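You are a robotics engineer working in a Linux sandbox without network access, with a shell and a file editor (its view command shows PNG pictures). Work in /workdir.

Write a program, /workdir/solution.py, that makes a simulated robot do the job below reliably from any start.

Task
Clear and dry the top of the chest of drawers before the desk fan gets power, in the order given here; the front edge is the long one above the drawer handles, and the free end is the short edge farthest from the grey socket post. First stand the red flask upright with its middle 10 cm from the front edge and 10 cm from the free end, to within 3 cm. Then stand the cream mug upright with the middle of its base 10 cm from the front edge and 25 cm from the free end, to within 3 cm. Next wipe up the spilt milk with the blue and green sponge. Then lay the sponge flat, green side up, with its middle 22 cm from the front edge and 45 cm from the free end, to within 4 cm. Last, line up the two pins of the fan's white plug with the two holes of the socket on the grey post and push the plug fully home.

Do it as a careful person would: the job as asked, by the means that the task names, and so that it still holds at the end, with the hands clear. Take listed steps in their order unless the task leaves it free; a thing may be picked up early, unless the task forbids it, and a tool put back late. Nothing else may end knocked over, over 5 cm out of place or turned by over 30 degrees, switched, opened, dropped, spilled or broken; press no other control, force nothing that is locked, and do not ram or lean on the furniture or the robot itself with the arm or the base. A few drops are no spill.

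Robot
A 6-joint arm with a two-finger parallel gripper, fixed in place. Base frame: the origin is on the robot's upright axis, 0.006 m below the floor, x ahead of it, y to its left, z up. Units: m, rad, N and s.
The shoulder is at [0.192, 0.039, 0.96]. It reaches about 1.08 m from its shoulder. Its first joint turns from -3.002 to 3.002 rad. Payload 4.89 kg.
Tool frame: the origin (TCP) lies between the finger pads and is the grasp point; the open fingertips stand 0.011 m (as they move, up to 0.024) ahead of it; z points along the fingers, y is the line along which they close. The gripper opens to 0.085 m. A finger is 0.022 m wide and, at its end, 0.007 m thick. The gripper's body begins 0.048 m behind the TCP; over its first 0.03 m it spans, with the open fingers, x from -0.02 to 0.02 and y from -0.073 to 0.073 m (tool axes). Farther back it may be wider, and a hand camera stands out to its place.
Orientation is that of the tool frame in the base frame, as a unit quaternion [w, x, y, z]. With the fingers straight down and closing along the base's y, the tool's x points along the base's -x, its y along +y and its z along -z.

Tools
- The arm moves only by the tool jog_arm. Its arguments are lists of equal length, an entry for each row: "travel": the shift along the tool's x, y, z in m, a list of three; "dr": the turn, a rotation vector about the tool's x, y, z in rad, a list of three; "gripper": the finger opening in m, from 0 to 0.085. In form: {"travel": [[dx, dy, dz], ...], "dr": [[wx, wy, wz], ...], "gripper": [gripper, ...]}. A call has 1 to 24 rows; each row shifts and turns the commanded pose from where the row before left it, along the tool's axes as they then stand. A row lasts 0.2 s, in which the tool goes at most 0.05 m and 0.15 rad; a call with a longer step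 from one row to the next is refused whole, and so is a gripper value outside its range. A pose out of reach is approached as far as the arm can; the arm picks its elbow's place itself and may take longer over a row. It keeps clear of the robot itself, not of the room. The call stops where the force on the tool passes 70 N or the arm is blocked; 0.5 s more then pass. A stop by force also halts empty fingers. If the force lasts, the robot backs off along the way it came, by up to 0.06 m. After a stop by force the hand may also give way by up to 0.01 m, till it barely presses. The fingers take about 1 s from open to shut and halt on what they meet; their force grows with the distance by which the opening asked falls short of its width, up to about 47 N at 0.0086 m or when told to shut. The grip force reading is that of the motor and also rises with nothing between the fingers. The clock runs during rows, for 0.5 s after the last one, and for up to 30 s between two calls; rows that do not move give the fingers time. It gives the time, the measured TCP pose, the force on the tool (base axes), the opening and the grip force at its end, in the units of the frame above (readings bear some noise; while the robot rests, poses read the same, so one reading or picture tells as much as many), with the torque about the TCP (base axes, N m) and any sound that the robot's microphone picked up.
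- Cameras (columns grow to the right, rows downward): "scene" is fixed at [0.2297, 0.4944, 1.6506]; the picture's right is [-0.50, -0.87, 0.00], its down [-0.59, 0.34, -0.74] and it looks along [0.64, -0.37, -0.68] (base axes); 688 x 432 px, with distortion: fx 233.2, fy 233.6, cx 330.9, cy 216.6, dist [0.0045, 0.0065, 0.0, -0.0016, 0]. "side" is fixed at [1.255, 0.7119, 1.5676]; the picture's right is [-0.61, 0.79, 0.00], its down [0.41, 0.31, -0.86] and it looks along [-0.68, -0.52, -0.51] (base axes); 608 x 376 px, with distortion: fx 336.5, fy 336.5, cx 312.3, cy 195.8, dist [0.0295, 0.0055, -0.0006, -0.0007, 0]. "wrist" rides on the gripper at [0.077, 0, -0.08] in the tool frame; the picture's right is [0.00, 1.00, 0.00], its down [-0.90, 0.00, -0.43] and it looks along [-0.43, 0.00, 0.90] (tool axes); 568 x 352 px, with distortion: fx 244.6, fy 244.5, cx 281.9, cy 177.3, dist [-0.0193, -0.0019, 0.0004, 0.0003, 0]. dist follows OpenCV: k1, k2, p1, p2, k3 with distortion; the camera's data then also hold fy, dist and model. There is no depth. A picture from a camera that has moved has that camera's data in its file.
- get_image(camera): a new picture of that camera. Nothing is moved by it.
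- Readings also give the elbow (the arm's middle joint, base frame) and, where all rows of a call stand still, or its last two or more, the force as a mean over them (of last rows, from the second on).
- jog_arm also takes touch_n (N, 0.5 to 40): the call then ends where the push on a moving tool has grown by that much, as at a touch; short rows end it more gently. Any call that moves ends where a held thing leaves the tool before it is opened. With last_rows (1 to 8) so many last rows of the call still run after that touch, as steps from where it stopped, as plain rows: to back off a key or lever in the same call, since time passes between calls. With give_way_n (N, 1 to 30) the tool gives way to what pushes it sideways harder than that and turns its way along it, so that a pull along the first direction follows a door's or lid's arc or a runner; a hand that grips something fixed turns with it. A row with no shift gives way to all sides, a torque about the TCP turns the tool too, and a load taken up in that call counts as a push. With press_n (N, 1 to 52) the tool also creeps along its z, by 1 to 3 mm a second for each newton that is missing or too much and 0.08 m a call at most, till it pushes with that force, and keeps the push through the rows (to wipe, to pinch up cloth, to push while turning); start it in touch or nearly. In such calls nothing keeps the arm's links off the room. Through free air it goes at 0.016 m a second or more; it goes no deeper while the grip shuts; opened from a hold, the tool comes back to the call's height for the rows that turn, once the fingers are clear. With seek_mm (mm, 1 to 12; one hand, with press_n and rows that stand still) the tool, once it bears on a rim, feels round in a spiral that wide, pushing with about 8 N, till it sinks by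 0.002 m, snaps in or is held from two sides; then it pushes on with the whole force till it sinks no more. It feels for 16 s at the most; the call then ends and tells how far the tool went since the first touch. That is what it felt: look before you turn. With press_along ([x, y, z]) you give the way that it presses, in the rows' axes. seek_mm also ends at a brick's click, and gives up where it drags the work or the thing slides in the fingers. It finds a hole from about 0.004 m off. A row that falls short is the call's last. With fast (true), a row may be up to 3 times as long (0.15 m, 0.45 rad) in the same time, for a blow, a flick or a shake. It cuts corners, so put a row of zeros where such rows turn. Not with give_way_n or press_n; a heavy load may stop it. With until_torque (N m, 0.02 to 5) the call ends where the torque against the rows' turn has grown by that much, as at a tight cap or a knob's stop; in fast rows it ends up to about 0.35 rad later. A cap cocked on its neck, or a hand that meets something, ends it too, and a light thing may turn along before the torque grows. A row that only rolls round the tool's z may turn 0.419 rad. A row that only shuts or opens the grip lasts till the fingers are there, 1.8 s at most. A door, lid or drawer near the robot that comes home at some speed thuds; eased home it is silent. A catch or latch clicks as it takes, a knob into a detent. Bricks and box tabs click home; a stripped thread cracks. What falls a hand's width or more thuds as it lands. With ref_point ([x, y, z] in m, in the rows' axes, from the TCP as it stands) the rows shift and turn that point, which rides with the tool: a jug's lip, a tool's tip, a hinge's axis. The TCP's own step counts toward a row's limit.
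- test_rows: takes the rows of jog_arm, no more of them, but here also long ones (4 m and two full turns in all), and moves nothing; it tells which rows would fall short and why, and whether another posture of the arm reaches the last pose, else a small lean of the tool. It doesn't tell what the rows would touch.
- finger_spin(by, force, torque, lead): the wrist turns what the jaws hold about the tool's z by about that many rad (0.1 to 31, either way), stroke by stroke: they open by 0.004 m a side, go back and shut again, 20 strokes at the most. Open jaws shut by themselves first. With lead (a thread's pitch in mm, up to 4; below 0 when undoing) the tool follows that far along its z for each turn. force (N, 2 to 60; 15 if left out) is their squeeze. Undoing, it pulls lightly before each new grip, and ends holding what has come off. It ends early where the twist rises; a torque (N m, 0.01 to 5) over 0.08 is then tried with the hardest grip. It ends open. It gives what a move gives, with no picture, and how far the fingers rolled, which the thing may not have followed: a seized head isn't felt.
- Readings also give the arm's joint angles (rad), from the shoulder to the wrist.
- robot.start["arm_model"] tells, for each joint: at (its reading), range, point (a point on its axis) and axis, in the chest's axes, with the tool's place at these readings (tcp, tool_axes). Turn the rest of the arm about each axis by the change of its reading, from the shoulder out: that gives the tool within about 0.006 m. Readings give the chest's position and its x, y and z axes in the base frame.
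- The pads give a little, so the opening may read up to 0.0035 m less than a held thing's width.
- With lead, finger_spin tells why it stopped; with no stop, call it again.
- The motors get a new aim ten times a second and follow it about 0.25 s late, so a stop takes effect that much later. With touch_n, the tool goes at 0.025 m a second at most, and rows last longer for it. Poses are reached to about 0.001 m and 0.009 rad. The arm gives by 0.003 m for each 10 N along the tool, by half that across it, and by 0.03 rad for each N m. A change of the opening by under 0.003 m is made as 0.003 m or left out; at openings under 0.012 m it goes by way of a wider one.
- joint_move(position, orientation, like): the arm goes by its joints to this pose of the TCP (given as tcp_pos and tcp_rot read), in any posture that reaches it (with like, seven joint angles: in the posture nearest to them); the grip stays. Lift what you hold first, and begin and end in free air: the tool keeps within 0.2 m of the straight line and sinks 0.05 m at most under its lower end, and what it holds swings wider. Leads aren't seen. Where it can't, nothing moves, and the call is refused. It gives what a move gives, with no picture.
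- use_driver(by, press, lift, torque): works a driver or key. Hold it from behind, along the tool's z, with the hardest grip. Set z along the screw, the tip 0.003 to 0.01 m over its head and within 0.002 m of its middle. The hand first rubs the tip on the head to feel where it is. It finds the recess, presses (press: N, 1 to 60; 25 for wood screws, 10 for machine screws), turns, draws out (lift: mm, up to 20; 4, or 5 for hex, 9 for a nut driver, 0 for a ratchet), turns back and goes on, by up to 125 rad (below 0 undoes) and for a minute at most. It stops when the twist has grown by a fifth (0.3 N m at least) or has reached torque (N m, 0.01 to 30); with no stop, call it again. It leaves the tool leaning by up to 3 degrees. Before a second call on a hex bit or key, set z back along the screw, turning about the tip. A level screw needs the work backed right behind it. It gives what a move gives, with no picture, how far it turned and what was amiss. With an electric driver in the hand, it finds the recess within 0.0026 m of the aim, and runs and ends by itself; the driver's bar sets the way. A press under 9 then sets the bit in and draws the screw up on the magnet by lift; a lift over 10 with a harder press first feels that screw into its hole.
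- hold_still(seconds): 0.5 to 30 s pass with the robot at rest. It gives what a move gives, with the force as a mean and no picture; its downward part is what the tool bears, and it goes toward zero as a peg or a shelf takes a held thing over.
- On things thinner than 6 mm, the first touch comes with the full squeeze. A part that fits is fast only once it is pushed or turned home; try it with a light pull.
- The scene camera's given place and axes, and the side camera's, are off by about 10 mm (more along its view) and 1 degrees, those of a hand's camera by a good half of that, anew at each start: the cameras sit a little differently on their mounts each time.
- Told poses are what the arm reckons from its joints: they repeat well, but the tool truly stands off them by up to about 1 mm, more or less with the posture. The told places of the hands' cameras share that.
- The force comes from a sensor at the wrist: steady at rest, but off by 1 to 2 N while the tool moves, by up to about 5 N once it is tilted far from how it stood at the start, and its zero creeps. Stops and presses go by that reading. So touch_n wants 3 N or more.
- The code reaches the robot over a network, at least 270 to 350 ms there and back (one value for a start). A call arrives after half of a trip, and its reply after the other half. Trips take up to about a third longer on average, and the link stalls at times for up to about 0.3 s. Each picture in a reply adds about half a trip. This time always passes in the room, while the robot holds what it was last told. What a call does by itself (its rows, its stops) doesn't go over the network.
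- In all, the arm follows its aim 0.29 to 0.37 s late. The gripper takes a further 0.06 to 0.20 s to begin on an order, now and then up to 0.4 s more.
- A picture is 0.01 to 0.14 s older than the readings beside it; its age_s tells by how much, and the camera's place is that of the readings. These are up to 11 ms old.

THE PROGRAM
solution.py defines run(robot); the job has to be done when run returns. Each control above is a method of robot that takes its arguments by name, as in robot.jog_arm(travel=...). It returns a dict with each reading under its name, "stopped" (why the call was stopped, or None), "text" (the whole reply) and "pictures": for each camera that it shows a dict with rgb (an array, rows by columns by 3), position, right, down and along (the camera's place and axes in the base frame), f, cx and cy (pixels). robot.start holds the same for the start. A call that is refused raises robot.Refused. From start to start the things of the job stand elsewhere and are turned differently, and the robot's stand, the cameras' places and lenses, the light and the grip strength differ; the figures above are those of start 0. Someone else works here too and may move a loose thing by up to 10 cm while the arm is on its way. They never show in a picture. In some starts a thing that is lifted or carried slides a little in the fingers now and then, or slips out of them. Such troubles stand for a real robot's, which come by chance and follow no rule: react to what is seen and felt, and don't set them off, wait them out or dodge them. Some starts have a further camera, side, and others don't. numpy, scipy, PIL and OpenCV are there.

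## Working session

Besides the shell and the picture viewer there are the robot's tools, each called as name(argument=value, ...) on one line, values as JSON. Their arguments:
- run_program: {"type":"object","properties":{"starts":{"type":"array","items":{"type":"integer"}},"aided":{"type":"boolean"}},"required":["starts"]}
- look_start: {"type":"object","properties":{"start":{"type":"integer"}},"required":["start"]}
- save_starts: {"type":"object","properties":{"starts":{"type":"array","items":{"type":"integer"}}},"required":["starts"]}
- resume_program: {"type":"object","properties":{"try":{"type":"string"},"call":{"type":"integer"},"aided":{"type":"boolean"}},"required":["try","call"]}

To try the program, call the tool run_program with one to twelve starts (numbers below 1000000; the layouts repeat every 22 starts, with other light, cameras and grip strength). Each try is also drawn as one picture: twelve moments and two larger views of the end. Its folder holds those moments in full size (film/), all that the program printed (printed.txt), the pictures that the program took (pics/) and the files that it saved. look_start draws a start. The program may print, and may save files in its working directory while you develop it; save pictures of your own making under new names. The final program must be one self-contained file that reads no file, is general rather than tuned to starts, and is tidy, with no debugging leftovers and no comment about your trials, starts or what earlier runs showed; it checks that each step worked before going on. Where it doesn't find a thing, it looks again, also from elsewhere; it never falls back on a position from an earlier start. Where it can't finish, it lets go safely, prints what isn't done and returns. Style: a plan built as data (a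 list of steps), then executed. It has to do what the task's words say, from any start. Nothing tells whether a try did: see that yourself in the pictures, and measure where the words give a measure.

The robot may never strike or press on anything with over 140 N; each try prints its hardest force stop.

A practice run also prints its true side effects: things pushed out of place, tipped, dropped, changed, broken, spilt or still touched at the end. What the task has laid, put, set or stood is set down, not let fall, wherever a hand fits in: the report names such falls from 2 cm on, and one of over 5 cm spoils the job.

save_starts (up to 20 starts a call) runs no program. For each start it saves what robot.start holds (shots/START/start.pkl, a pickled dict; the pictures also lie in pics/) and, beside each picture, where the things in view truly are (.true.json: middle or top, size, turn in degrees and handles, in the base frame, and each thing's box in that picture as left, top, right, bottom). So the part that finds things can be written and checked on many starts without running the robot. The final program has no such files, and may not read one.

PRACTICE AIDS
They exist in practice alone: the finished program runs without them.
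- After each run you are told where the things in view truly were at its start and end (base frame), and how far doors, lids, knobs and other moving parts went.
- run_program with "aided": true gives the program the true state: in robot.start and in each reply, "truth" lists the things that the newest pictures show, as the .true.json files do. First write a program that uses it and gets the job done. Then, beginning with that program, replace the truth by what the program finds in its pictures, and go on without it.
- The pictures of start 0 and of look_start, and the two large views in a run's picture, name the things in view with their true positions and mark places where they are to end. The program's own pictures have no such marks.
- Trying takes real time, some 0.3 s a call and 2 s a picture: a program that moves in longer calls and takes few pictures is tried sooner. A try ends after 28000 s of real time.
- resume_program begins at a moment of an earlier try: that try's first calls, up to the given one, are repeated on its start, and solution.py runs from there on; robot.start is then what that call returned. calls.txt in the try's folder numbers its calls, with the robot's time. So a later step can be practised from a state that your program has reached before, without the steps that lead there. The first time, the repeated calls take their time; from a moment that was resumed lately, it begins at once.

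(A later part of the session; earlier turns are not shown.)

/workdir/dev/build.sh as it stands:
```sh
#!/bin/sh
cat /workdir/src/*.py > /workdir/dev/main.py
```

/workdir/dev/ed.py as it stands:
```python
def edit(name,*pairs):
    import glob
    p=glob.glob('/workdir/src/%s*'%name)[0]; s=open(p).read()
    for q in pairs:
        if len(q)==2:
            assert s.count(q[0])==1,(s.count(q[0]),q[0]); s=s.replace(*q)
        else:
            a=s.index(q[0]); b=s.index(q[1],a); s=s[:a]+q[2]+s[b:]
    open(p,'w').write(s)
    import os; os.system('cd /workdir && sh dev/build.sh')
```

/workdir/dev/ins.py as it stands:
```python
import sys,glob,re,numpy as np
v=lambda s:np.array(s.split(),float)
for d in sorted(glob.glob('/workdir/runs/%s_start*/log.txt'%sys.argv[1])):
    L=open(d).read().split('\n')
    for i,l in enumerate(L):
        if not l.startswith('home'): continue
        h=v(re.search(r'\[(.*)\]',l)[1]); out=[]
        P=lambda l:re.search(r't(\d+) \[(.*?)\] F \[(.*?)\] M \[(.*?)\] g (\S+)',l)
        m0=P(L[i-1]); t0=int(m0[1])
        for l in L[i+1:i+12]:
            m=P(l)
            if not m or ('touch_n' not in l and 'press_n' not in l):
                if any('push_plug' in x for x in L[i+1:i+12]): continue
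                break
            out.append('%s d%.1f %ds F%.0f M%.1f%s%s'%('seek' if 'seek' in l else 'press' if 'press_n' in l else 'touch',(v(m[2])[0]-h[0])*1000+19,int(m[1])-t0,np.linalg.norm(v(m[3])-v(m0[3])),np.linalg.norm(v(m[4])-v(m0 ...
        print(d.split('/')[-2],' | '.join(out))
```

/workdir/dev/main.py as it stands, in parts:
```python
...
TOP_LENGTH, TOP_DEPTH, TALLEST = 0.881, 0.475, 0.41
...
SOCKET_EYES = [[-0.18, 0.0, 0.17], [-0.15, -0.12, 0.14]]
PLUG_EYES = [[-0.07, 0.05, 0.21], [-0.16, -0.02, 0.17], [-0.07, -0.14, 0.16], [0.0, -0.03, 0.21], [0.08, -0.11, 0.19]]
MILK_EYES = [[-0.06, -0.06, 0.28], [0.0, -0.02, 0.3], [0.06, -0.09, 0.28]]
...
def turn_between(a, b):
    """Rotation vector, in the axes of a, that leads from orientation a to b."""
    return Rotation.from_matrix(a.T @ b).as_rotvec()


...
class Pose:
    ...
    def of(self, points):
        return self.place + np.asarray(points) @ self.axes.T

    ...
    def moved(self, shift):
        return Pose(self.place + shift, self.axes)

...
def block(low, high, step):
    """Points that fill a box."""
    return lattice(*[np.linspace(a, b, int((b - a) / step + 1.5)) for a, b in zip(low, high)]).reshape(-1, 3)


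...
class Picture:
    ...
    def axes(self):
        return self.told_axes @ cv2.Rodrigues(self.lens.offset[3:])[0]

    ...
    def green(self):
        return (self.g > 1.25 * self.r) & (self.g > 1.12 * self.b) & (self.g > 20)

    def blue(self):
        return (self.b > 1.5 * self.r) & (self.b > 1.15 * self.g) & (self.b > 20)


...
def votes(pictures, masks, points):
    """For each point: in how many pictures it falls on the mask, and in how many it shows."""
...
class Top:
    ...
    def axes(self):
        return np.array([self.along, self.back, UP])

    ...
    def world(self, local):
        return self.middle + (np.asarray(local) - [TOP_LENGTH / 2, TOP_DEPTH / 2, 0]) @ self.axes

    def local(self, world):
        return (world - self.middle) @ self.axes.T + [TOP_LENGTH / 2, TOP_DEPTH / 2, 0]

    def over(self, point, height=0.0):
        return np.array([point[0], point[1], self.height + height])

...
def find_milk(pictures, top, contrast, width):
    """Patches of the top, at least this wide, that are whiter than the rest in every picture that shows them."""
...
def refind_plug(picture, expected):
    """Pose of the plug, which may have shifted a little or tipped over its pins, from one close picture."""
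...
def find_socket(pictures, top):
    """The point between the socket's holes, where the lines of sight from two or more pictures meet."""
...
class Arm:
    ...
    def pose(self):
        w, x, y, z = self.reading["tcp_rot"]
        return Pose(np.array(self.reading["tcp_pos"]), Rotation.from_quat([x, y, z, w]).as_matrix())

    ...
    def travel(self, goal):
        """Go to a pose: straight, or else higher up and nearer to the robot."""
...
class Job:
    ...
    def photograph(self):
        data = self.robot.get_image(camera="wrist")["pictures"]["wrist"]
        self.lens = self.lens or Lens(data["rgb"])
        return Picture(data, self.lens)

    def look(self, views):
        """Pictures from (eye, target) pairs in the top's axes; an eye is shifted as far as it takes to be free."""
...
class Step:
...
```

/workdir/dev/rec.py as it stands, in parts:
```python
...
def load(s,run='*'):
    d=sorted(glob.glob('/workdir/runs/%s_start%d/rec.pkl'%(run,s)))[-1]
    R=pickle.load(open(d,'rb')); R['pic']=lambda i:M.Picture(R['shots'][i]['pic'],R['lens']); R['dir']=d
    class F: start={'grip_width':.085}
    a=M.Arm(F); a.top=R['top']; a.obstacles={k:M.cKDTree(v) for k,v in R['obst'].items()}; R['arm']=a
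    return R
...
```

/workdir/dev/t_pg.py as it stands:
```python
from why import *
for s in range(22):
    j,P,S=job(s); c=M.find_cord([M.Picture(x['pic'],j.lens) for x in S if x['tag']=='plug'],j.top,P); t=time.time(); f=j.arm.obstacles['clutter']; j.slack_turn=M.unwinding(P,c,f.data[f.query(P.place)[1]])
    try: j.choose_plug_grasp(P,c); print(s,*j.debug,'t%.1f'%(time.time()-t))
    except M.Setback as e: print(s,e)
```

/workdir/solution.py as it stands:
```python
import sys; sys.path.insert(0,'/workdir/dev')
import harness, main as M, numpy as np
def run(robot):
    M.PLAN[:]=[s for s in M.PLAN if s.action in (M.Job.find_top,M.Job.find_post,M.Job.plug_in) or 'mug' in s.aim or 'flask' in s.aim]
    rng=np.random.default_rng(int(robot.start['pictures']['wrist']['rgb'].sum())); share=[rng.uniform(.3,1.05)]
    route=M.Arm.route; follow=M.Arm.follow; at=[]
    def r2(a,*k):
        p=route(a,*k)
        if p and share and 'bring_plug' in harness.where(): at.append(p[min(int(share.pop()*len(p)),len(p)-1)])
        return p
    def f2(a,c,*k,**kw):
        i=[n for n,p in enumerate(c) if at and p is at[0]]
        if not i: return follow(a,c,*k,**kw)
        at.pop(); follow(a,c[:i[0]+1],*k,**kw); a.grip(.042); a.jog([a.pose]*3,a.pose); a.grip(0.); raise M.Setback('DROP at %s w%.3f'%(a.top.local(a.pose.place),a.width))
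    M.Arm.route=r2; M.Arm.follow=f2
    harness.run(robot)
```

run_program(starts=[44,45,46,47,51,52,54,63], aided=true)

```text
start 44: the program ran to its end; ended at 307 s after 142 calls; force stops 0; side effects: sponge was laid on the spill, not wiped over it; picture: runs/028_start44/film.png
truly, at the start (base frame, m): vacuum flask middle [0.52, 0.353, 1.039], turned 173.0 degrees; chest top top [0.633, 0.077, 0.912], turned -84.0 degrees; mug middle [0.494, -0.121, 0.96], turned -174.0 degrees; sponge middle [0.628, 0.156, 0.929]; desk fan plug middle [0.512, -0.303, 0.934], turned 53.0 degrees; socket middle [0.521, -0.4, 1.042], turned -174.0 degrees; flask cup middle [0.52, 0.353, 1.144], turned 173.0 degrees; spray bottle trigger middle [0.705, 0.36, 1.138], turned to -0.0 degrees (shut 0.0, open 20.0)
truly, at the end (base frame, m): vacuum flask middle [0.46, 0.403, 1.039], turned 174.0 degrees; chest top top [0.633, 0.077, 0.912], turned -84.0 degrees; mug middle [0.469, 0.237, 0.96], turned -114.0 degrees; sponge middle [0.628, 0.156, 0.929]; desk fan plug middle [0.52, -0.387, 1.042], turned -174.0 degrees; socket middle [0.521, -0.4, 1.042], turned -174.0 degrees; desk fan cord middle [0.564, -0.292, 0.951]; desk fan middle [0.734, -0.178, 1.112], turned 116.0 degrees; desk fan vanes middle [0.772, -0.16, 1.177], turned to -0.0 degrees (shut 0.0, open 180.0); desk fan speed dial middle [0.797, -0.147, 0.96], turned to 0.0 degrees (shut 0.0, open 120.0)
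truly, parts that move: spray bottle trigger turns from 0 (shut) to 20 (open) degrees: -0 at the start, -0 to -0 on the way, -0 at the end; desk fan vanes turns from 0 (shut) to 180 (open) degrees: -0 at the start, -0 to -0 on the way, -0 at the end; desk fan speed dial turns from 0 (shut) to 120 (open) degrees: 0 at the start, 0 to 0 on the way, 0 at the end; top chest drawer slides from 0 (shut) to 381 (open) mm: -0 at the start, -0 to -0 on the way, -0 at the end; second chest drawer slides from 0 (shut) to 381 (open) mm: 0 at the start, 0 to 0 on the way, 0 at the end
Setback in trying to plug in the fan: DROP at [0.8107 0.0745 0.1025] w0.036
All done.

start 45: the program ran to its end; ended at 365 s after 170 calls; force stops 0; side effects: sponge was laid on the spill, not wiped over it; picture: runs/028_start45/film.png
truly, at the start (base frame, m): vacuum flask middle [0.628, 0.11, 1.046], turned -61.0 degrees; chest top top [0.619, -0.129, 0.92], turned -95.0 degrees; mug middle [0.607, -0.178, 0.967], turned 175.0 degrees; sponge middle [0.629, -0.02, 0.936]; desk fan plug middle [0.423, -0.431, 0.941], turned -178.0 degrees; socket middle [0.419, -0.577, 1.05], turned 175.0 degrees; desk fan cord middle [0.459, -0.421, 0.943]; desk fan vanes middle [0.71, -0.388, 1.185], turned to -0.0 degrees (shut 0.0, open 180.0)
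truly, at the end (base frame, m): vacuum flask middle [0.51, 0.222, 1.046], turned -61.0 degrees; chest top top [0.619, -0.129, 0.92], turned -95.0 degrees; mug middle [0.481, 0.066, 0.967], turned -155.0 degrees; sponge middle [0.629, -0.02, 0.936]; desk fan plug middle [0.42, -0.563, 1.05], turned 175.0 degrees; socket middle [0.419, -0.577, 1.05], turned 175.0 degrees; desk fan cord middle [0.492, -0.483, 0.949]; desk fan middle [0.67, -0.399, 1.119], turned 105.0 degrees; desk fan vanes middle [0.71, -0.388, 1.185], turned to -0.0 degrees (shut 0.0, open 180.0); desk fan speed dial middle [0.738, -0.38, 0.967], turned to 0.0 degrees (shut 0.0, open 120.0)
truly, parts that move: desk fan vanes turns from 0 (shut) to 180 (open) degrees: -0 at the start, -0 to -0 on the way, -0 at the end; spray bottle trigger turns from 0 (shut) to 20 (open) degrees: -0 at the start, -0 to -0 on the way, -0 at the end; desk fan speed dial turns from 0 (shut) to 120 (open) degrees: 0 at the start, 0 to 0 on the way, 0 at the end; top chest drawer slides from 0 (shut) to 381 (open) mm: -0 at the start, -0 to -0 on the way, -0 at the end; second chest drawer slides from 0 (shut) to 381 (open) mm: 0 at the start, 0 to 0 on the way, 0 at the end
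Setback in trying to plug in the fan: DROP at [0.6998 0.0764 0.0703] w0.036
All done.

start 46: the program ran to its end; ended at 303 s after 137 calls; force stops 0; side effects: sponge was laid on the spill, not wiped over it; picture: runs/028_start46/film.png
truly, at the start (base frame, m): vacuum flask middle [0.583, 0.057, 1.052], turned 69.0 degrees; chest top top [0.706, 0.016, 0.925], turned -84.0 degrees; mug middle [0.55, -0.166, 0.973], turned -174.0 degrees; sponge middle [0.89, 0.032, 0.942]; desk fan plug middle [0.595, -0.349, 0.947], turned -179.0 degrees; socket middle [0.595, -0.462, 1.055], turned -174.0 degrees
truly, at the end (base frame, m): vacuum flask middle [0.533, 0.34, 1.052], turned 99.0 degrees; chest top top [0.706, 0.016, 0.925], turned -84.0 degrees; mug middle [0.533, 0.178, 0.973], turned -144.0 degrees; sponge middle [0.89, 0.032, 0.942]; desk fan plug middle [0.593, -0.448, 1.055], turned -174.0 degrees; socket middle [0.595, -0.462, 1.055], turned -174.0 degrees; desk fan cord middle [0.637, -0.343, 0.978]; desk fan middle [0.807, -0.239, 1.125], turned 116.0 degrees; desk fan vanes middle [0.845, -0.221, 1.19], turned to -0.0 degrees (shut 0.0, open 180.0); desk fan speed dial middle [0.87, -0.208, 0.973], turned to 0.0 degrees (shut 0.0, open 120.0)
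truly, parts that move: desk fan vanes turns from 0 (shut) to 180 (open) degrees: -0 at the start, -0 to -0 on the way, -0 at the end; spray bottle trigger turns from 0 (shut) to 20 (open) degrees: -0 at the start, -0 to -0 on the way, -0 at the end; desk fan speed dial turns from 0 (shut) to 120 (open) degrees: 0 at the start, 0 to 0 on the way, 0 at the end; top chest drawer slides from 0 (shut) to 381 (open) mm: -0 at the start, -0 to -0 on the way, -0 at the end; second chest drawer slides from 0 (shut) to 381 (open) mm: 0 at the start, 0 to 0 on the way, 0 at the end
Setback in trying to plug in the fan: DROP at [0.8144 0.0797 0.1223] w0.000
All done.

start 47: the program ran to its end; ended at 305 s after 136 calls; force stops 0; side effects: sponge was laid on the spill, not wiped over it; picture: runs/028_start47/film.png
truly, at the start (base frame, m): vacuum flask middle [0.525, 0.126, 1.051], turned -129.0 degrees; chest top top [0.685, -0.065, 0.924], turned -96.0 degrees; mug middle [0.508, -0.243, 0.972], turned 174.0 degrees; sponge middle [0.743, -0.077, 0.94]; desk fan plug middle [0.482, -0.383, 0.943], turned -152.0 degrees; socket middle [0.476, -0.509, 1.054], turned 174.0 degrees; flask cup middle [0.525, 0.126, 1.156], turned -129.0 degrees
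truly, at the end (base frame, m): vacuum flask middle [0.583, 0.286, 1.051], turned -98.0 degrees; chest top top [0.685, -0.065, 0.924], turned -96.0 degrees; mug middle [0.553, 0.132, 0.972], turned -156.0 degrees; sponge middle [0.743, -0.077, 0.94]; desk fan plug middle [0.477, -0.495, 1.054], turned 174.0 degrees; socket middle [0.476, -0.509, 1.054], turned 174.0 degrees; desk fan cord middle [0.536, -0.398, 0.982]; desk fan middle [0.731, -0.336, 1.124], turned 104.0 degrees; desk fan vanes middle [0.771, -0.326, 1.189], turned to -0.0 degrees (shut 0.0, open 180.0); desk fan speed dial middle [0.799, -0.319, 0.971], turned to 0.0 degrees (shut 0.0, open 120.0)
truly, parts that move: desk fan vanes turns from 0 (shut) to 180 (open) degrees: -0 at the start, -0 to -0 on the way, -0 at the end; spray bottle trigger turns from 0 (shut) to 20 (open) degrees: -0 at the start, -0 to -0 on the way, -0 at the end; desk fan speed dial turns from 0 (shut) to 120 (open) degrees: 0 at the start, 0 to 0 on the way, 0 at the end; top chest drawer slides from 0 (shut) to 381 (open) mm: -0 at the start, -0 to -0 on the way, -0 at the end; second chest drawer slides from 0 (shut) to 381 (open) mm: 0 at the start, 0 to 0 on the way, 0 at the end
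Setback in trying to plug in the fan: DROP at [0.8234 0.0764 0.1504] w0.000
All done.

start 51: the program ran to its end; ended at 309 s after 145 calls; force stops 0; side effects: sponge was laid on the spill, not wiped over it; picture: runs/028_start51/film.png
truly, at the start (base frame, m): vacuum flask middle [0.657, 0.129, 1.05], turned -87.0 degrees; chest top top [0.71, -0.005, 0.923], turned -85.0 degrees; mug middle [0.57, -0.21, 0.971], turned -175.0 degrees; sponge middle [0.844, -0.006, 0.939]; desk fan plug middle [0.623, -0.395, 0.945], turned 174.0 degrees; socket middle [0.589, -0.48, 1.053], turned -175.0 degrees; flask cup middle [0.657, 0.129, 1.155], turned -87.0 degrees
truly, at the end (base frame, m): vacuum flask middle [0.544, 0.32, 1.05], turned -57.0 degrees; chest top top [0.71, -0.005, 0.923], turned -85.0 degrees; mug middle [0.541, 0.164, 0.971], turned -145.0 degrees; sponge middle [0.844, -0.006, 0.939]; desk fan plug middle [0.587, -0.466, 1.053], turned -175.0 degrees; socket middle [0.589, -0.48, 1.053], turned -175.0 degrees; desk fan cord middle [0.601, -0.34, 0.97]; desk fan middle [0.806, -0.262, 1.123], turned 115.0 degrees; desk fan vanes middle [0.844, -0.244, 1.188], turned to -0.0 degrees (shut 0.0, open 180.0)
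truly, parts that move: desk fan vanes turns from 0 (shut) to 180 (open) degrees: -0 at the start, -0 to -0 on the way, -0 at the end; spray bottle trigger turns from 0 (shut) to 20 (open) degrees: -0 at the start, -0 to -0 on the way, -0 at the end; desk fan speed dial turns from 0 (shut) to 120 (open) degrees: 0 at the start, 0 to 0 on the way, 0 at the end; top chest drawer slides from 0 (shut) to 381 (open) mm: -0 at the start, -0 to -0 on the way, -0 at the end; second chest drawer slides from 0 (shut) to 381 (open) mm: 0 at the start, 0 to 0 on the way, 0 at the end
Setback in trying to plug in the fan: DROP at [0.6828 0.0776 0.0712] w0.000
All done.

start 52: the program ran to its end; ended at 356 s after 165 calls; force stops 0; side effects: sponge was laid on the spill, not wiped over it; picture: runs/028_start52/film.png
truly, at the start (base frame, m): vacuum flask middle [0.583, 0.179, 1.037], turned 77.0 degrees; chest top top [0.659, 0.066, 0.91], turned -85.0 degrees; mug middle [0.482, -0.144, 0.958], turned -175.0 degrees; sponge middle [0.76, 0.178, 0.926]; desk fan plug middle [0.468, -0.242, 0.932], turned -127.0 degrees; socket middle [0.542, -0.411, 1.04], turned -175.0 degrees; flask cup middle [0.583, 0.179, 1.142], turned 77.0 degrees; desk fan vanes middle [0.795, -0.173, 1.175], turned to -0.0 degrees (shut 0.0, open 180.0); desk fan cord middle [0.519, -0.237, 0.936]; desk fan middle [0.757, -0.191, 1.11], turned 115.0 degrees
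truly, at the end (base frame, m): vacuum flask middle [0.49, 0.39, 1.037], turned 107.0 degrees; chest top top [0.659, 0.066, 0.91], turned -85.0 degrees; mug middle [0.495, 0.226, 0.958], turned -114.0 degrees; sponge middle [0.76, 0.178, 0.926]; desk fan plug middle [0.54, -0.397, 1.04], turned -175.0 degrees; socket middle [0.542, -0.411, 1.04], turned -175.0 degrees; desk fan cord middle [0.603, -0.31, 0.933]; desk fan middle [0.757, -0.191, 1.11], turned 115.0 degrees; desk fan vanes middle [0.795, -0.173, 1.175], turned to -0.0 degrees (shut 0.0, open 180.0); desk fan speed dial middle [0.821, -0.161, 0.957], turned to 0.0 degrees (shut 0.0, open 120.0)
truly, parts that move: desk fan vanes turns from 0 (shut) to 180 (open) degrees: -0 at the start, -0 to -0 on the way, -0 at the end; spray bottle trigger turns from 0 (shut) to 20 (open) degrees: -0 at the start, -0 to -0 on the way, -0 at the end; desk fan speed dial turns from 0 (shut) to 120 (open) degrees: 0 at the start, 0 to 0 on the way, 0 at the end; top chest drawer slides from 0 (shut) to 381 (open) mm: -0 at the start, -0 to -0 on the way, -0 at the end; second chest drawer slides from 0 (shut) to 381 (open) mm: 0 at the start, 0 to 0 on the way, 0 at the end
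Setback in trying to plug in the fan: DROP at [0.7639 0.0422 0.0927] w0.000
All done.

start 54: the program ran to its end; ended at 539 s after 258 calls; force stops 0; side effects: sponge was laid on the spill, not wiped over it; picture: runs/028_start54/film.png
truly, at the start (base frame, m): vacuum flask middle [0.541, 0.157, 1.041], turned 122.0 degrees; chest top top [0.676, -0.049, 0.914], turned -92.0 degrees; mug middle [0.478, -0.216, 0.962], turned 178.0 degrees; sponge middle [0.681, 0.0, 0.93]; desk fan plug middle [0.512, -0.462, 0.936], turned 106.0 degrees; socket middle [0.501, -0.507, 1.044], turned 178.0 degrees
truly, at the end (base frame, m): vacuum flask middle [0.547, 0.295, 1.041], turned 155.0 degrees; mug middle [0.528, 0.137, 0.962], turned -151.0 degrees; sponge middle [0.681, 0.0, 0.93]; desk fan plug middle [0.501, -0.494, 1.044], turned 178.0 degrees; socket middle [0.501, -0.507, 1.044], turned 178.0 degrees; desk fan cord middle [0.559, -0.405, 0.956]; desk fan middle [0.742, -0.316, 1.114], turned 108.0 degrees; desk fan vanes middle [0.781, -0.303, 1.179], turned to -0.0 degrees (shut 0.0, open 180.0); desk fan speed dial middle [0.808, -0.294, 0.961], turned to 0.0 degrees (shut 0.0, open 120.0)
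truly, parts that move: desk fan vanes turns from 0 (shut) to 180 (open) degrees: -0 at the start, -0 to -0 on the way, -0 at the end; spray bottle trigger turns from 0 (shut) to 20 (open) degrees: -0 at the start, -0 to -0 on the way, -0 at the end; desk fan speed dial turns from 0 (shut) to 120 (open) degrees: 0 at the start, 0 to 0 on the way, 0 at the end; top chest drawer slides from 0 (shut) to 381 (open) mm: -0 at the start, -0 to -0 on the way, -0 at the end; second chest drawer slides from 0 (shut) to 381 (open) mm: 0 at the start, 0 to 0 on the way, 0 at the end
Setback in trying to stand the flask at its spot: the flask has slipped in the fingers
Setback in trying to stand the mug at its spot: the mug has slipped in the fingers
Setback in trying to plug in the fan: the fingers met something on their way to the plug
Setback in trying to plug in the fan: the fingers met something on their way to the plug
Setback in trying to plug in the fan: DROP at [0.6916 0.076  0.0666] w0.037
All done.

start 63: the program ran to its end; ended at 325 s after 153 calls; force stops 0; side effects: sponge was laid on the spill, not wiped over it; picture: runs/028_start63/film.png
truly, at the start (base frame, m): vacuum flask middle [0.516, 0.079, 1.052], turned 56.0 degrees; chest top top [0.655, -0.149, 0.925], turned -97.0 degrees; mug middle [0.475, -0.312, 0.973], turned 173.0 degrees; sponge middle [0.783, -0.11, 0.941]; desk fan plug middle [0.47, -0.506, 0.947], turned -83.0 degrees; socket middle [0.44, -0.59, 1.055], turned 173.0 degrees; flask cup middle [0.516, 0.079, 1.157], turned 56.0 degrees
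truly, at the end (base frame, m): vacuum flask middle [0.553, 0.209, 1.052], turned 86.0 degrees; mug middle [0.52, 0.051, 0.973], turned -156.0 degrees; sponge middle [0.783, -0.11, 0.941]; desk fan plug middle [0.442, -0.576, 1.055], turned 173.0 degrees; socket middle [0.44, -0.59, 1.055], turned 173.0 degrees; desk fan cord middle [0.531, -0.507, 0.956]; desk fan middle [0.697, -0.42, 1.125], turned 103.0 degrees; desk fan vanes middle [0.738, -0.41, 1.19], turned to -0.0 degrees (shut 0.0, open 180.0); desk fan speed dial middle [0.765, -0.404, 0.972], turned to 0.0 degrees (shut 0.0, open 120.0)
truly, parts that move: spray bottle trigger turns from 0 (shut) to 20 (open) degrees: -0 at the start, -0 to -0 on the way, -0 at the end; desk fan vanes turns from 0 (shut) to 180 (open) degrees: -0 at the start, -0 to -0 on the way, -0 at the end; desk fan speed dial turns from 0 (shut) to 120 (open) degrees: 0 at the start, 0 to 0 on the way, 0 at the end; top chest drawer slides from 0 (shut) to 381 (open) mm: -0 at the start, -0 to -0 on the way, -0 at the end; second chest drawer slides from 0 (shut) to 381 (open) mm: 0 at the start, 0 to 0 on the way, 0 at the end
Setback in trying to plug in the fan: DROP at [0.6764 0.0718 0.0692] w0.040
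All done.
```

```bash
cd /workdir && python3 dev/ins.py 028; for s in 46 47 51 52; do grep "find_plug" runs/028_start$s/log.txt | sed -n 2p; done; grep -E "^hold|^square|find_plug|!!|take_plug t" runs/028_start54/log.txt | sed 's/plug_in\/insert_plug//; s/  */ /g; s/the force on the tool changed by as much as was asked.*/TOUCH/' | cut -c1-170 | sed -n 3,24p
```

```text
028_start44 touch d0.7 2s F1 M0.0 | seek d20.0 6s F3 M0.2 SNAP
028_start45 touch d4.9 2s F2 M0.2 | press d13.6 4s F17 M0.2 | press d19.7 4s F48 M0.3 SNAP | press d19.2 4s F4 M0.7
028_start46 touch d5.1 3s F2 M0.0 | press d13.7 3s F18 M0.1 | press d19.2 4s F51 M0.2 SNAP | press d19.1 4s F3 M0.1
028_start47 touch d5.5 3s F2 M0.1 | press d17.2 4s F16 M0.2 | press d20.4 3s F52 M0.5 SNAP | press d20.1 4s F5 M0.6
028_start51 touch d5.7 3s F1 M0.0 | press d13.9 3s F19 M0.1 | press d20.6 4s F50 M0.1 SNAP | press d20.5 4s F3 M0.5
028_start52 touch d-0.3 2s F1 M0.2 | seek d5.4 12s F3 M0.2 | press d5.7 3s F22 M0.7 | press d7.2 4s F52 M1.0 | press d6.4 4s F6 M1.2
028_start52 touch d-1.0 2s F1 M0.1 | seek d12.6 4s F4 M0.2 | press d12.7 4s F21 M0.2 | press d20.2 4s F52 M0.5 SNAP | press d20.1 4s F4 M0.2
028_start54 touch d4.6 2s F2 M0.1 | press d12.1 4s F20 M0.1 | press d18.7 4s F51 M0.2 SNAP | press d18.8 3s F4 M0.2
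028_start63 touch d1.2 2s F1 M0.1 g0.0368 | seek d21.5 5s F8 M0.1 SNAP
   > refind_plug at [0.79   0.0891 0.0304] xyaw -97 nose 0.2 roll 2.7 zup 1.00
   > refind_plug at [0.7736 0.0664 0.0259] xyaw -56 nose 32.4 roll 0.0 zup 0.84
   > refind_plug at [0.8227 0.1183 0.0296] xyaw -99 nose 0.5 roll 0.6 zup 1.00
   > refind_plug at [0.7252 0.0151 0.0309] xyaw -42 nose 6.3 roll -1.9 zup 0.99
 > find_plug at [0.8585 0.0862 0.032 ] xyaw -162 nose -0.0 roll 1.7 zup 1.00
hold 8.9 35 0.15 | -90 60 32 0 0.008 0.003 0 0 q6 -0.9 park [0.87 0.95]
123 /take_plug t272 [0.8475 0.033 0.0575] F [ 0.5 -2.6 1.1] M [0.14 0.32 0.29] g 0.0564 0 q6 -0.98 
124 /take_plug t275 [0.8541 0.0576 0.0444] F [-0.6 0.8 0.1] M [0.01 0.18 0.1 ] g 0.0559 0 q6 -0.90 {'touch_n': 6} ["stopped in row 1: TOUCH
!! Setback in trying to plug in the fan: the fingers met something on their way to the plug
 > find_plug at [0.8586 0.0861 0.0323] xyaw -163 nose 0.8 roll 0.2 zup 1.00
hold 8.81 36 0.15 | 90 -60 -24 -10 0.008 0.005 0 0 q6 2.3 park [0.95 1.06]
142 /take_plug t321 [0.8443 0.0345 0.0592] F [ 0.6 -2.5 0.8] M [0.14 0.27 0.28] g 0.0564 0 q6 2.25 
143 /take_plug t323 [0.8548 0.0616 0.0438] F [ 0.3 -1.3 0.1] M [0.1 0.2 0.23] g 0.0564 0 q6 2.32 {'touch_n': 6} ["stopped in row 2: TOUCH
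!! Setback in trying to plug in the fan: the fingers met something on their way to the plug
 > find_plug at [0.8586 0.0862 0.0322] xyaw -163 nose 0.7 roll 1.3 zup 1.00
hold 9.28 36 0.2 | 90 10 -32 0 0 0.003 0 0 q6 1.9 park [0.95 1.04]
160 /take_plug t364 [0.8303 0.086 0.0788] F [0.6 0.4 0.2] M [-0.01 0.13 -0.04] g 0.0524 0 q6 1.90 
161 /take_plug t367 [0.8513 0.0864 0.0449] F [0.8 0.6 0. ] M [-0.02 0.14 -0.06] g 0.0524 0 q6 1.86 {'touch_n': 6} 
 > refind_plug at [0.8606 0.0838 0.0296] xyaw -162 nose 0.3 roll 0.1 zup 1.00
164 /take_plug t372 [0.8446 0.0861 0.0635] F [ 0.9 0.1 -1.8] M [-0.04 0.18 -0.09] g 0.0405 43 q6 1.87 
square 31.0 0.0405 [ 0.008 -0.0051 0.0153] [-0.51 0.15 -0.85] 0.85
!! Setback in trying to plug in the fan: DROP at [0.6916 0.076 0.0666] w0.037
 > find_plug at [0.8548 0.0817 0.0271] xyaw -170 nose -14.9 roll -49.9 zup 0.59
hold 1.05 23 0.15 | 90 -10 8 0 -0.008 0.01 0 0 q6 1.7 [0.92 1.02]
190 /take_plug t424 [0.825 0.0527 0.065 ] F [ 0.4 -1.6 0.3] M [0.13 0.2 0.11] g 0.0479 0 q6 1.67 
191 /take_plug t426 [0.844 0.0779 0.04 ] F [ 0.6 -1.8 0.3] M [0.15 0.2 0.1 ] g 0.0479 0 q6 1.70 {'touch_n': 6} 
```

```bash
cd /workdir/dev && python3 - <<'E'
from ed import edit
edit('50',("""    body = [(0, 0, z, 0.043)""","""    link = np.linspace([half + 0.025, tip - 0.055], [0.062, tip - 0.105], 6)
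    finger += [(x, y, z, 0.008) for x in (-0.008, 0.008) for y, z in link]
    body = [(0, 0, z, 0.043)"""))
E
python3 t_pg.py 2>&1 | cut -c1-150 | grep -E "^(2|7|10|13|14|15|19) "; sed -n 1,27p ../src/10_picture.py; cat ../src/20_top.py; sed -n '1,8p;52,183p' ../src/30_things.py
```

```text
2 0.67 -79 0.15 | 90 -10 0 0 -0.008 0.009 0 0 q6 0.6  t2.6
7 1.34 -64 0.175 | 90 -10 0 0 -0.008 0.002 0 0 q6 0.9  t2.9
10 8.8 25 0.2 | 90 -60 -16 -20 0 0.004 0 0 q6 2.5 park t6.3
13 2.48 210 1.0 | -90 10 -8 10 -0.008 0.006 0 8 q6 2.9  t2.6
14 2.62 -38 0.375 | 90 10 0 0 0 0.007 0 0 q6 1.0 park t3.6
15 1.58 -7 0.175 | -90 10 8 0 -0.008 0.005 0 0 q6 -1.6  t2.8
19 5.94 205 0.975 | -90 0 -8 0 0 0.017 52 5 q6 1.9 park t6.4
# ---------------------------------------------------------------- pictures

class Lens:
    """What is learnt about a camera: how it sits on its mount and its colour cast."""

    def __init__(self, rgb):
        self.offset = np.zeros(6)
        colours = cv2.blur(rgb.astype(np.float32), (5, 5)).reshape(-1, 3)
        low, high = colours.min(axis=1), colours.max(axis=1)
        pale = colours[(high < 1.25 * low) & (low > 130) & (high < 245)]
        self.gains = np.median(pale[:, 1:2] / pale, axis=0) if len(pale) > 200 else np.ones(3, np.float32)


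class Picture:
    """One camera picture with its projection and its colour classes."""

    def __init__(self, data, lens):
        self.lens = lens
        self.rgb = data["rgb"].astype(np.float32) * lens.gains
        self.told_place = np.array(data["position"], float)
        self.told_axes = Rotation.from_matrix(np.array([data["right"], data["down"], data["along"]]).T).as_matrix()
        self.focal = np.array([data["f"], data.get("fy", data["f"])])
        self.middle = np.array([data["cx"], data["cy"]])
        self.dist = np.array(data.get("dist", np.zeros(5)), float)
        self.r, self.g, self.b = cv2.split(cv2.GaussianBlur(self.rgb, (0, 0), 0.8) + 4)

    @property
# ---------------------------------------------------------------- the top of the chest

@dataclass
class Top:
    """The chest's top. Its own axes: along from the free end, back from the front edge, up."""
    middle: np.ndarray
    yaw: float
    post_side: int = 1

    @property
    def back(self):
        return level(self.yaw)

    @property
    def along(self):
        return level(self.yaw - self.post_side * np.pi / 2)

    @property
    def axes(self):
        return np.array([self.along, self.back, UP])

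    @property
    def height(self):
        return self.middle[2]

    def world(self, local):
        return self.middle + (np.asarray(local) - [TOP_LENGTH / 2, TOP_DEPTH / 2, 0]) @ self.axes

    def local(self, world):
        return (world - self.middle) @ self.axes.T + [TOP_LENGTH / 2, TOP_DEPTH / 2, 0]

    def over(self, point, height=0.0):
        return np.array([point[0], point[1], self.height + height])

    def holds(self, points, border=0.0):
        """Which points lie over the top, at least this far inside its edges."""
        half = np.array([TOP_LENGTH, TOP_DEPTH]) / 2
        return np.all(np.abs(self.local(points)[..., :2] - half) < half - border, axis=-1)


def guess_top(pictures):
    """Rough place of the top: the height and pose at which its colour best fills a rectangle of its size."""
    cell, best = 0.015, (0.0, None)
    masks = [p.top_colour() for p in pictures]
    patch = lattice(*[np.arange(-40, 41) * cell] * 2)
    for height in np.arange(0.80, 1.05, 0.03):
        points = lattice(np.arange(-0.5, 1.7, cell), np.arange(-1.3, 1.3, cell), [height])[:, :, 0]
        hits, seen = votes(pictures, masks, points)
        share = np.where(seen > 0, hits / np.maximum(seen, 1) - 0.35, 0).astype(np.float32)
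        for yaw in np.radians(np.arange(-90, 90, 3)):
            beyond = np.maximum(np.abs(patch @ level(yaw)[:2]) - TOP_DEPTH / 2,
                                np.abs(patch @ level(yaw + np.pi / 2)[:2]) - TOP_LENGTH / 2)
            stencil = np.select([beyond < -0.05, beyond < 0, beyond < 0.05], [0.25, 1, -1], 0)
            match = cv2.filter2D(share, -1, (stencil / np.abs(stencil).sum()).astype(np.float32))
            if match.max() > best[0]:
                middle = points[np.unravel_index(np.argmax(match), match.shape)]
                best = match.max(), Top(middle, yaw if level(yaw) @ middle > 0 else wrap(yaw + np.pi))
    return best[1] if best[0] > 0.2 else None


def straight_edges(edges, step):
    """Points along straight edges (from, to, across), with the edge's direction and the way across it."""
    rows = []
    for first, last, across in np.array(edges, float):
        count = int(np.linalg.norm(last - first) / step)
        rows += [(first + (last - first) * k / count, unit(last - first), across) for k in range(2, count - 1)]
    return np.moveaxis(np.array(rows), 1, 0)


def pixel_normals(picture, points, tangents, across):
    pixels = picture.project(points)
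    normals = unit(picture.project(points + 0.001 * tangents) - pixels) @ [[0, 1], [-1, 0]]
    side = np.sum(normals * (picture.project(points + 0.001 * across) - pixels), axis=1)
    return pixels, normals * np.sign(side)[:, None]


def finger_edges(picture):
    """The outline of the open fingertips, in the base frame, for a picture of the hand camera."""
    edges = []
    for side in (-1, 1):
        y, tip = side * OPEN / 2, 0.011
        edges += [([0.011, y + side * 0.007, tip], [0.011, y, tip], [0, 0, -1]),
                  ([0.011, y, tip], [-0.011, y, tip], [0, side, 0]),
                  ([-0.011, y, tip], [-0.011, y, -0.02], [0, side, 0])]
    points, tangents, across = straight_edges(edges, 0.0007)
    place, axes = picture.tool
    return place + points @ axes.T, tangents @ axes.T, across @ axes.T


def guess_mount(pictures):
    """Rough shift of the hand camera on its mount, from where the dark fingers show."""
    picture = pictures[0]
    shade = cv2.GaussianBlur(np.mean([np.minimum(p.r, 130) for p in pictures], axis=0), (0, 0), 1.5)
    points, tangents, across = finger_edges(picture)
    _, normals = pixel_normals(picture, points, tangents, across)
    shifts = lattice(*[np.arange(-0.021, 0.022, 0.0015)] * 3).reshape(-1, 3)
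    picture.lens.offset = np.zeros(6)
    pixels = picture.project(points[::2] - (shifts @ picture.axes.T)[:, None])
    contrast = sample(shade, pixels - 2.5 * normals[::2]) - sample(shade, pixels + 2.5 * normals[::2])
    picture.lens.offset[:3] = shifts[np.argmax(contrast.sum(axis=1))]


def fit_top(pictures, top, calibrate):
    """Fit the top's edges in the pictures; with calibrate, the fingertips and the camera's mount as well."""
    lens, long, deep = pictures[0].lens, TOP_LENGTH, TOP_DEPTH
    rim, tangents, outward = straight_edges(
        [([0, 0, 0], [long, 0, 0], [0, -1, 0]), ([0, deep, 0], [long, deep, 0], [0, 1, 0]),
         ([0, 0, 0], [0, deep, 0], [-1, 0, 0]), ([long, 0, 0], [long, deep, 0], [1, 0, 0])], 0.006)
    fingers = [finger_edges(p) for p in pictures]
    leeway = np.repeat([0.005, 0.01], 3) * (1 if calibrate else 1e-3)

    def apply(x):
        lens.offset = x[4:].copy()
        return Top(x[:3].copy(), x[3], top.post_side)

    def misfit(x):
        points = apply(x).world(rim)
        gaps = [np.sum((p.project(np.vstack([points, tips[0]])[kept]) - found) * normals, axis=1)
                for p, tips, (kept, found, normals) in zip(pictures, fingers, edges)]
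        return np.concatenate(gaps + [np.tile(x[4:] / leeway / 10, 100)])

    state = np.r_[top.middle, top.yaw, lens.offset]
    for reach in (16, 9, 4, 2):
        edges = []
        for p, tips in zip(pictures, fingers):
            sides = top.world(rim), tangents @ top.axes, outward @ top.axes
            pixels, normals = pixel_normals(p, *map(np.vstack, zip(sides, tips)))
            offsets, strength = nearest_edges(p.rgb[..., 0] - p.rgb[..., 2], pixels, normals, reach)
            found = pixels + offsets[:, None] * normals
            usable = np.where(np.arange(len(found)) < len(rim), p.shows(found), calibrate)
            kept = usable & (strength > 4) & (sample(p.top_colour(), found - 4 * normals) > 0.5)
            edges.append((kept, found[kept], normals[kept]))
        fit = least_squares(misfit, state, loss="cauchy", f_scale=max(0.6, reach / 5), x_scale=0.01)
        state = fit.x
        top = apply(state)
    return top if np.sum(np.abs(fit.fun[:-600]) < 1.5) > 40 * len(pictures) else None


# ---------------------------------------------------------------- flask, mug and sponge

def lathe(profile, count=36):
    """Points on a round body, from its (radius, height) profile."""
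    ring = level(np.arange(count) * 2 * np.pi / count)
    return np.vstack([ring * radius + UP * height for radius, height in profile])


def find_upright(pictures, top, parts, profile):
    """Foot of a standing round thing. parts: (points inside it, a mask for each picture, least share on it)."""
    spots = top.world(lattice(np.arange(0, TOP_LENGTH, 0.008), np.arange(0, TOP_DEPTH, 0.008), [0])).reshape(-1, 3)
    for _ in range(2):
        shares = []
        for points, masks, _ in parts:
            hits, seen = votes(pictures, masks, spots[:, None] + points)
            shares.append(hits.sum(axis=1) / (seen.sum(axis=1) + 0.15 * len(points) * len(pictures)))
        best = np.argmax(np.sum(shares, axis=0))
        foot = spots[best]
        spots = foot + lattice(*[np.arange(-5, 6) * 0.002] * 2, [0]).reshape(-1, 3)
    if any(share[best] < part[2] for share, part in zip(shares, parts)):
        return None
    foot, _, fitting = fit_outline(pictures, lathe(profile), foot, np.eye(3), np.eye(6)[:, :2] * 0.01,
                                   (10, 6, 3, 2), colour_edges)
    return foot if fitting > 0.4 else None


def find_flask(pictures, top):
    red = [(p.r > 2 * p.g) & (p.g - p.b < 0.11 * (p.r - p.g)) for p in pictures]
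    black = [(p.r < 1.3 * p.g) & (p.g < 120) for p in pictures]
    body = lathe([(0.031, z) for z in (0.01, 0.07, 0.13, 0.19)], 6)
    parts = [(body, red, 0.02), (body, [r | k for r, k in zip(red, black)], 0.5),
             (lathe([(0.031, 0.21), (0.028, 0.255)], 6), black, 0.5)]
    foot = find_upright(pictures, top, parts, FLASK_PROFILE)
    return None if foot is None else Pose(foot, np.eye(3))


def find_mug(pictures, top):
    body = lathe([(0.033, z) for z in (0.012, 0.05, 0.09)], 8)
    foot = find_upright(pictures, top, [(body, [p.mug_colour() for p in pictures], 0.45)], MUG_PROFILE)
    return None if foot is None else Pose(foot, turn(UP * find_handle(pictures, foot)))


def find_handle(pictures, foot):
    """The direction in which the mug's handle stands out."""
    angles = np.radians(np.arange(0, 360, 5))
    bow = np.array([(0.06, 0.078), (0.07, 0.068), (0.073, 0.055), (0.068, 0.04)])
    points = foot + level(angles)[:, None] * bow[:, :1] + UP * bow[:, 1:]
    masks = []
    for p in pictures:
        mask = p.mug_colour().astype(np.float32) - p.top_colour()
        cup = p.project(foot + lathe([(MUG_RADIUS + 0.002, 0), (MUG_RADIUS + 0.002, MUG_HEIGHT)]))
        masks.append(cv2.fillConvexPoly(mask, cv2.convexHull(cup.astype(np.int32)), 0))
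    score = votes(pictures, masks, points)[0].sum(axis=1)
    return angles[np.argmax(ndimage.gaussian_filter1d(score, 1, mode="wrap"))]


def find_sponge(pictures, top):
    """Middle and long direction of the sponge, where it lies flat with its green side up."""
    best = 0.03, None
    for p in pictures:
        green = biggest_part(cv2.morphologyEx(p.green().astype(np.uint8), cv2.MORPH_OPEN, disc(1)))
        if green.sum() < 100:
            continue
        face = p.on_plane(np.argwhere(green)[:, ::-1], top.middle + UP * (SPONGE[2] - 0.003))
        corners = cv2.boxPoints(cv2.minAreaRect(face[:, :2].astype(np.float32) * 1000)) / 1000
        short, long = sorted([corners[1] - corners[0], corners[2] - corners[1]], key=np.linalg.norm)
        misfit = abs(np.linalg.norm(long) - SPONGE[0]) + abs(np.linalg.norm(short) - SPONGE[1])
        if misfit < best[0]:
            best = misfit, Pose(top.over(corners.mean(axis=0)), turn(UP * float(heading(long))))
    return best[1]


def find_clutter(pictures, top, known):
    """Points that fill the tall things on the top, as far as no picture shows the top behind them.

    known holds the places of things that are accounted for otherwise.
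    """
    cell = 0.0125
    local = lattice(np.arange(-0.1, TOP_LENGTH + 0.1, cell), np.arange(-0.1, TOP_DEPTH + 0.1, cell),
                    np.arange(0.01, TALLEST, cell))
    points = top.world(local)
    bare = [cv2.morphologyEx(p.top_colour().astype(np.uint8), cv2.MORPH_OPEN, disc(3)) for p in pictures]
    filled = votes(pictures, bare, points)[0] < 0.5
    feet = filled[..., 0] & top.holds(points[:, :, 0], 0.01)
    for place in known:
        feet &= np.linalg.norm((points[:, :, 0] - place)[..., :2], axis=-1) > 0.06
    labels, count = ndimage.label(ndimage.binary_opening(feet, np.ones((3, 3))))
    tall = ndimage.binary_erosion(filled[..., :14].all(axis=2), np.ones((3, 3)))
    near = np.zeros(feet.shape, bool)
    for foot in (labels == k + 1 for k in range(count)):
        if np.any(foot & tall):
            inside = ndimage.distance_transform_edt(foot) * cell
            middle = local[:, :, 0][inside > 0.9 * inside.max()].mean(axis=0)
            overhang = np.linalg.norm(local[:, :, 0] - middle, axis=2) < 1.6 * inside.max()
            near |= ndimage.binary_dilation(foot) | overhang
    points = points[filled & near[..., None]]
    dull = [cv2.erode(((np.maximum(p.r, p.b) < 135) | p.top_colour()).astype(np.uint8), disc(4)) for p in pictures]
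    return points[votes(pictures, dull, points)[0] < 0.5]


def find_milk(pictures, top, contrast, width):
    """Patches of the top, at least this wide, that are whiter than the rest in every picture that shows them."""
    cell = 0.002
    points = top.world(lattice(np.arange(0, TOP_LENGTH, cell), np.arange(0, TOP_DEPTH, cell), [0]))[:, :, 0]
    whiteness, seen = np.ones(points.shape[:2]), 0
    for p in pictures:
        pixels = p.project(points)
        shown = p.shows(pixels)
        whiteness = np.where(shown, np.minimum(whiteness, sample((2 * p.b - p.g) / p.r, pixels)), whiteness)
        seen = seen + shown
    judged = (seen >= min(3, len(pictures))) & top.holds(points, 0.004)
    find_milk.debug = np.where(judged, whiteness - np.median(whiteness[judged]), -1)
    milky = judged & (whiteness > np.median(whiteness[judged]) + contrast)
    labels, count = ndimage.label(ndimage.binary_opening(milky, disc(round(width / cell / 2))))
    return [points[labels == k + 1] for k in range(count)]


@dataclass(eq=False)
class Thing:
    """A loose thing: how it is found, its shape about its foot, and how it is held."""
    name: str
    find: callable
    shape: np.ndarray
    grip_height: float
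    width: float
    squeeze: float
    weight: float
    yaws: tuple
    cants: tuple = (0,)


FLASK_THING = Thing("flask", find_flask, lathe([(FLASK_RADIUS, z) for z in np.linspace(0, FLASK_HEIGHT, 14)], 16),
                    0.228, 0.074, 0.0, 8.0, tuple(range(0, 360, 20)))
MUG_THING = Thing("mug", find_mug, np.vstack([lathe([(MUG_RADIUS, z) for z in np.linspace(0, MUG_HEIGHT, 7)], 16),
                                              block([MUG_RADIUS, 0, 0.02], [MUG_REACH, 0, 0.08], 0.012)]),
                  0.068, 0.077, 0.0, 3.0, (0, 180, 20, -20, 160, 200, 40, -40, 140, 220))
SPONGE_THING = Thing("sponge", find_sponge, block(SPONGE * [-0.5, -0.5, 0], SPONGE * [0.5, 0.5, 1], 0.015),
                     0.028, 0.045, 0.045, 0.0, (0, 180), (0, 8, -8, 15, -15))
```

```bash
cd /workdir/dev && python3 - <<'E'
from ed import edit
edit('60',
("""            self.plug_way += poses[first:first + 4]
            self.photograph()
""","""            self.plug_way += poses[first:first + 4]
            LOG(self.photograph() and '')
"""),
('''    def note(self, thing, pose):''','''    def look_at(self, point, eyes):
        target = self.top.local(point)
        return self.look([(target + eye, target) for eye in eyes])

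    def note(self, thing, pose):'''),
("""            target = [TOP_LENGTH, back, 0.12]
            self.socket = find_socket(self.look([(np.add(target, eye), target) for eye in SOCKET_EYES]), self.top)
""","""            self.socket = find_socket(self.look_at(self.top.world([TOP_LENGTH, back, 0.12]), SOCKET_EYES), self.top)
"""),
("""        target = self.top.local(points.mean(axis=0))
        patches = find_milk(self.look([(target + eye, target) for eye in MILK_EYES]), self.top, contrast, 0.012)
""","""        patches = find_milk(self.look_at(points.mean(axis=0), MILK_EYES), self.top, contrast, 0.012)
"""),
("""        arm.obstacles["cord"] = cKDTree(top.over(guess) + block([-0.12, -0.1, 0], [0.12, 0.1, 0.11], 0.015) @ top.axes)
        target = top.local(guess)
        try:
            return self.look([(target + eye, target) for eye in PLUG_EYES])
""","""        arm.obstacles["cord"] = cKDTree(top.over(guess) + block([-0.12, -0.1, 0], [0.12, 0.1, 0.11], 0.015) @ top.axes)
        try:
            return self.look_at(guess, PLUG_EYES)
"""),
('''    def spot_of(self, thing):''','''    def stand_clear(self):
        """Raise the hand well away from everything, without turning it."""
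        arm = self.arm
        shifts = block([-0.08, -0.08, 0.08], [0, 0, 0.2], 0.04) @ self.top.axes
        arm.travel(max((arm.pose.moved(shift) for shift in shifts), key=arm.room))

    def spot_of(self, thing):'''),
("""            hits, seen = votes([picture], [picture.green() | picture.blue()], arm.pose.of(arm.load[arm.load[:, 0] > 0.01]))
""","""            near_end = arm.pose.of(arm.load[arm.load[:, 0] > 0.01])
            hits, seen = votes([picture], [picture.green() | picture.blue()], near_end)
"""),
("""        for yaw, lean, shift, cant, skew in itertools.product(
                (-90, 90), range(-60, 61, 10), (0, 0.008, -0.008), sorted(range(-32, 33, 8), key=abs), (0, 10, -10, 20, -20)):
""","""        choices = itertools.product((-90, 90), range(-60, 61, 10), (0, 0.008, -0.008),
                                    sorted(range(-32, 33, 8), key=abs), (0, 10, -10, 20, -20))
        for yaw, lean, shift, cant, skew in choices:
"""),
)
edit('40',("""                                           np.diag(np.repeat([0.001, 0.03], 3)), (reach, reach, 6, 4, 3, 2, 2), pale_edges)""",
"""                                           freedom, (reach, reach, 6, 4, 3, 2, 2), pale_edges)"""),
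("""    refind_plug.debug = []
""","""    freedom = np.diag(np.repeat([0.001, 0.03], 3))
    refind_plug.debug = []
"""),
('"""Points of the cord around the plug: those on thin white streaks in all pictures in which the plug leaves them free."""','"""Points of the cord around the plug: those on thin white streaks in all pictures that show them."""'))
edit('50',("""        rows = [(a.axes.T @ (b.place - a.place), turn_between(a.axes, b.axes)) for a, b in zip([start] + poses, poses)]
        self.reading = self.robot.jog_arm(travel=[row[0].tolist() for row in rows], dr=[row[1].tolist() for row in rows],
                                          gripper=[self.opening] * len(rows), **feel)
""","""        rows = list(zip([start] + poses, poses))
        self.reading = self.robot.jog_arm(travel=[((b.place - a.place) @ a.axes).tolist() for a, b in rows],
                                          dr=[turn_between(a.axes, b.axes).tolist() for a, b in rows],
                                          gripper=[self.opening] * len(rows), **feel)
"""))
edit('90',('''Job.plug_in, tries=8),
''','''Job.plug_in, tries=8),
    Step("take the hand clear", Job.stand_clear, tries=2),
'''))
E
cat > final.sh <<'E'
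#!/bin/sh
sh /workdir/dev/build.sh; grep -vE '^\s*(LOG\(|\w+\.debug)' /workdir/dev/main.py > /workdir/solution.py
cd /workdir; python3 -c "import ast;ast.parse(open('solution.py').read())"; grep -nE 'LOG|debug' solution.py; awk 'length>120{print FILENAME": "FNR}' solution.py; wc -l solution.py
E
sh final.sh; cd ..; python3 -m pyflakes solution.py 2>&1 | head -3; python3 - <<'E'
import re,collections
s=open('solution.py').read(); c=collections.Counter(re.findall(r'[A-Za-z_]\w*',s))
print([n for n in set(re.findall(r'def (\w+)',s))|set(re.findall(r'\b[A-Z][A-Z_]{2,}\b',s))|set(re.findall(r'self\.(\w+)',s)) if c[n]<2])
E
```

```text
1508 solution.py
python3.13: No module named pyflakes
['MORPH_CLOSE', 'MORPH_TOPHAT', '__matmul__', 'FLASK_BODY', 'MORPH_ELLIPSE', 'INTER_LINEAR']
```

```bash
cd /workdir/dev && python3 - <<'E'
from ed import edit
edit('00',("FLASK_RADIUS, FLASK_BODY, FLASK_HEIGHT = 0.038, 0.198, 0.264","FLASK_RADIUS, FLASK_HEIGHT = 0.038, 0.264"))
E
sh final.sh
```

```text
1508 solution.py
```

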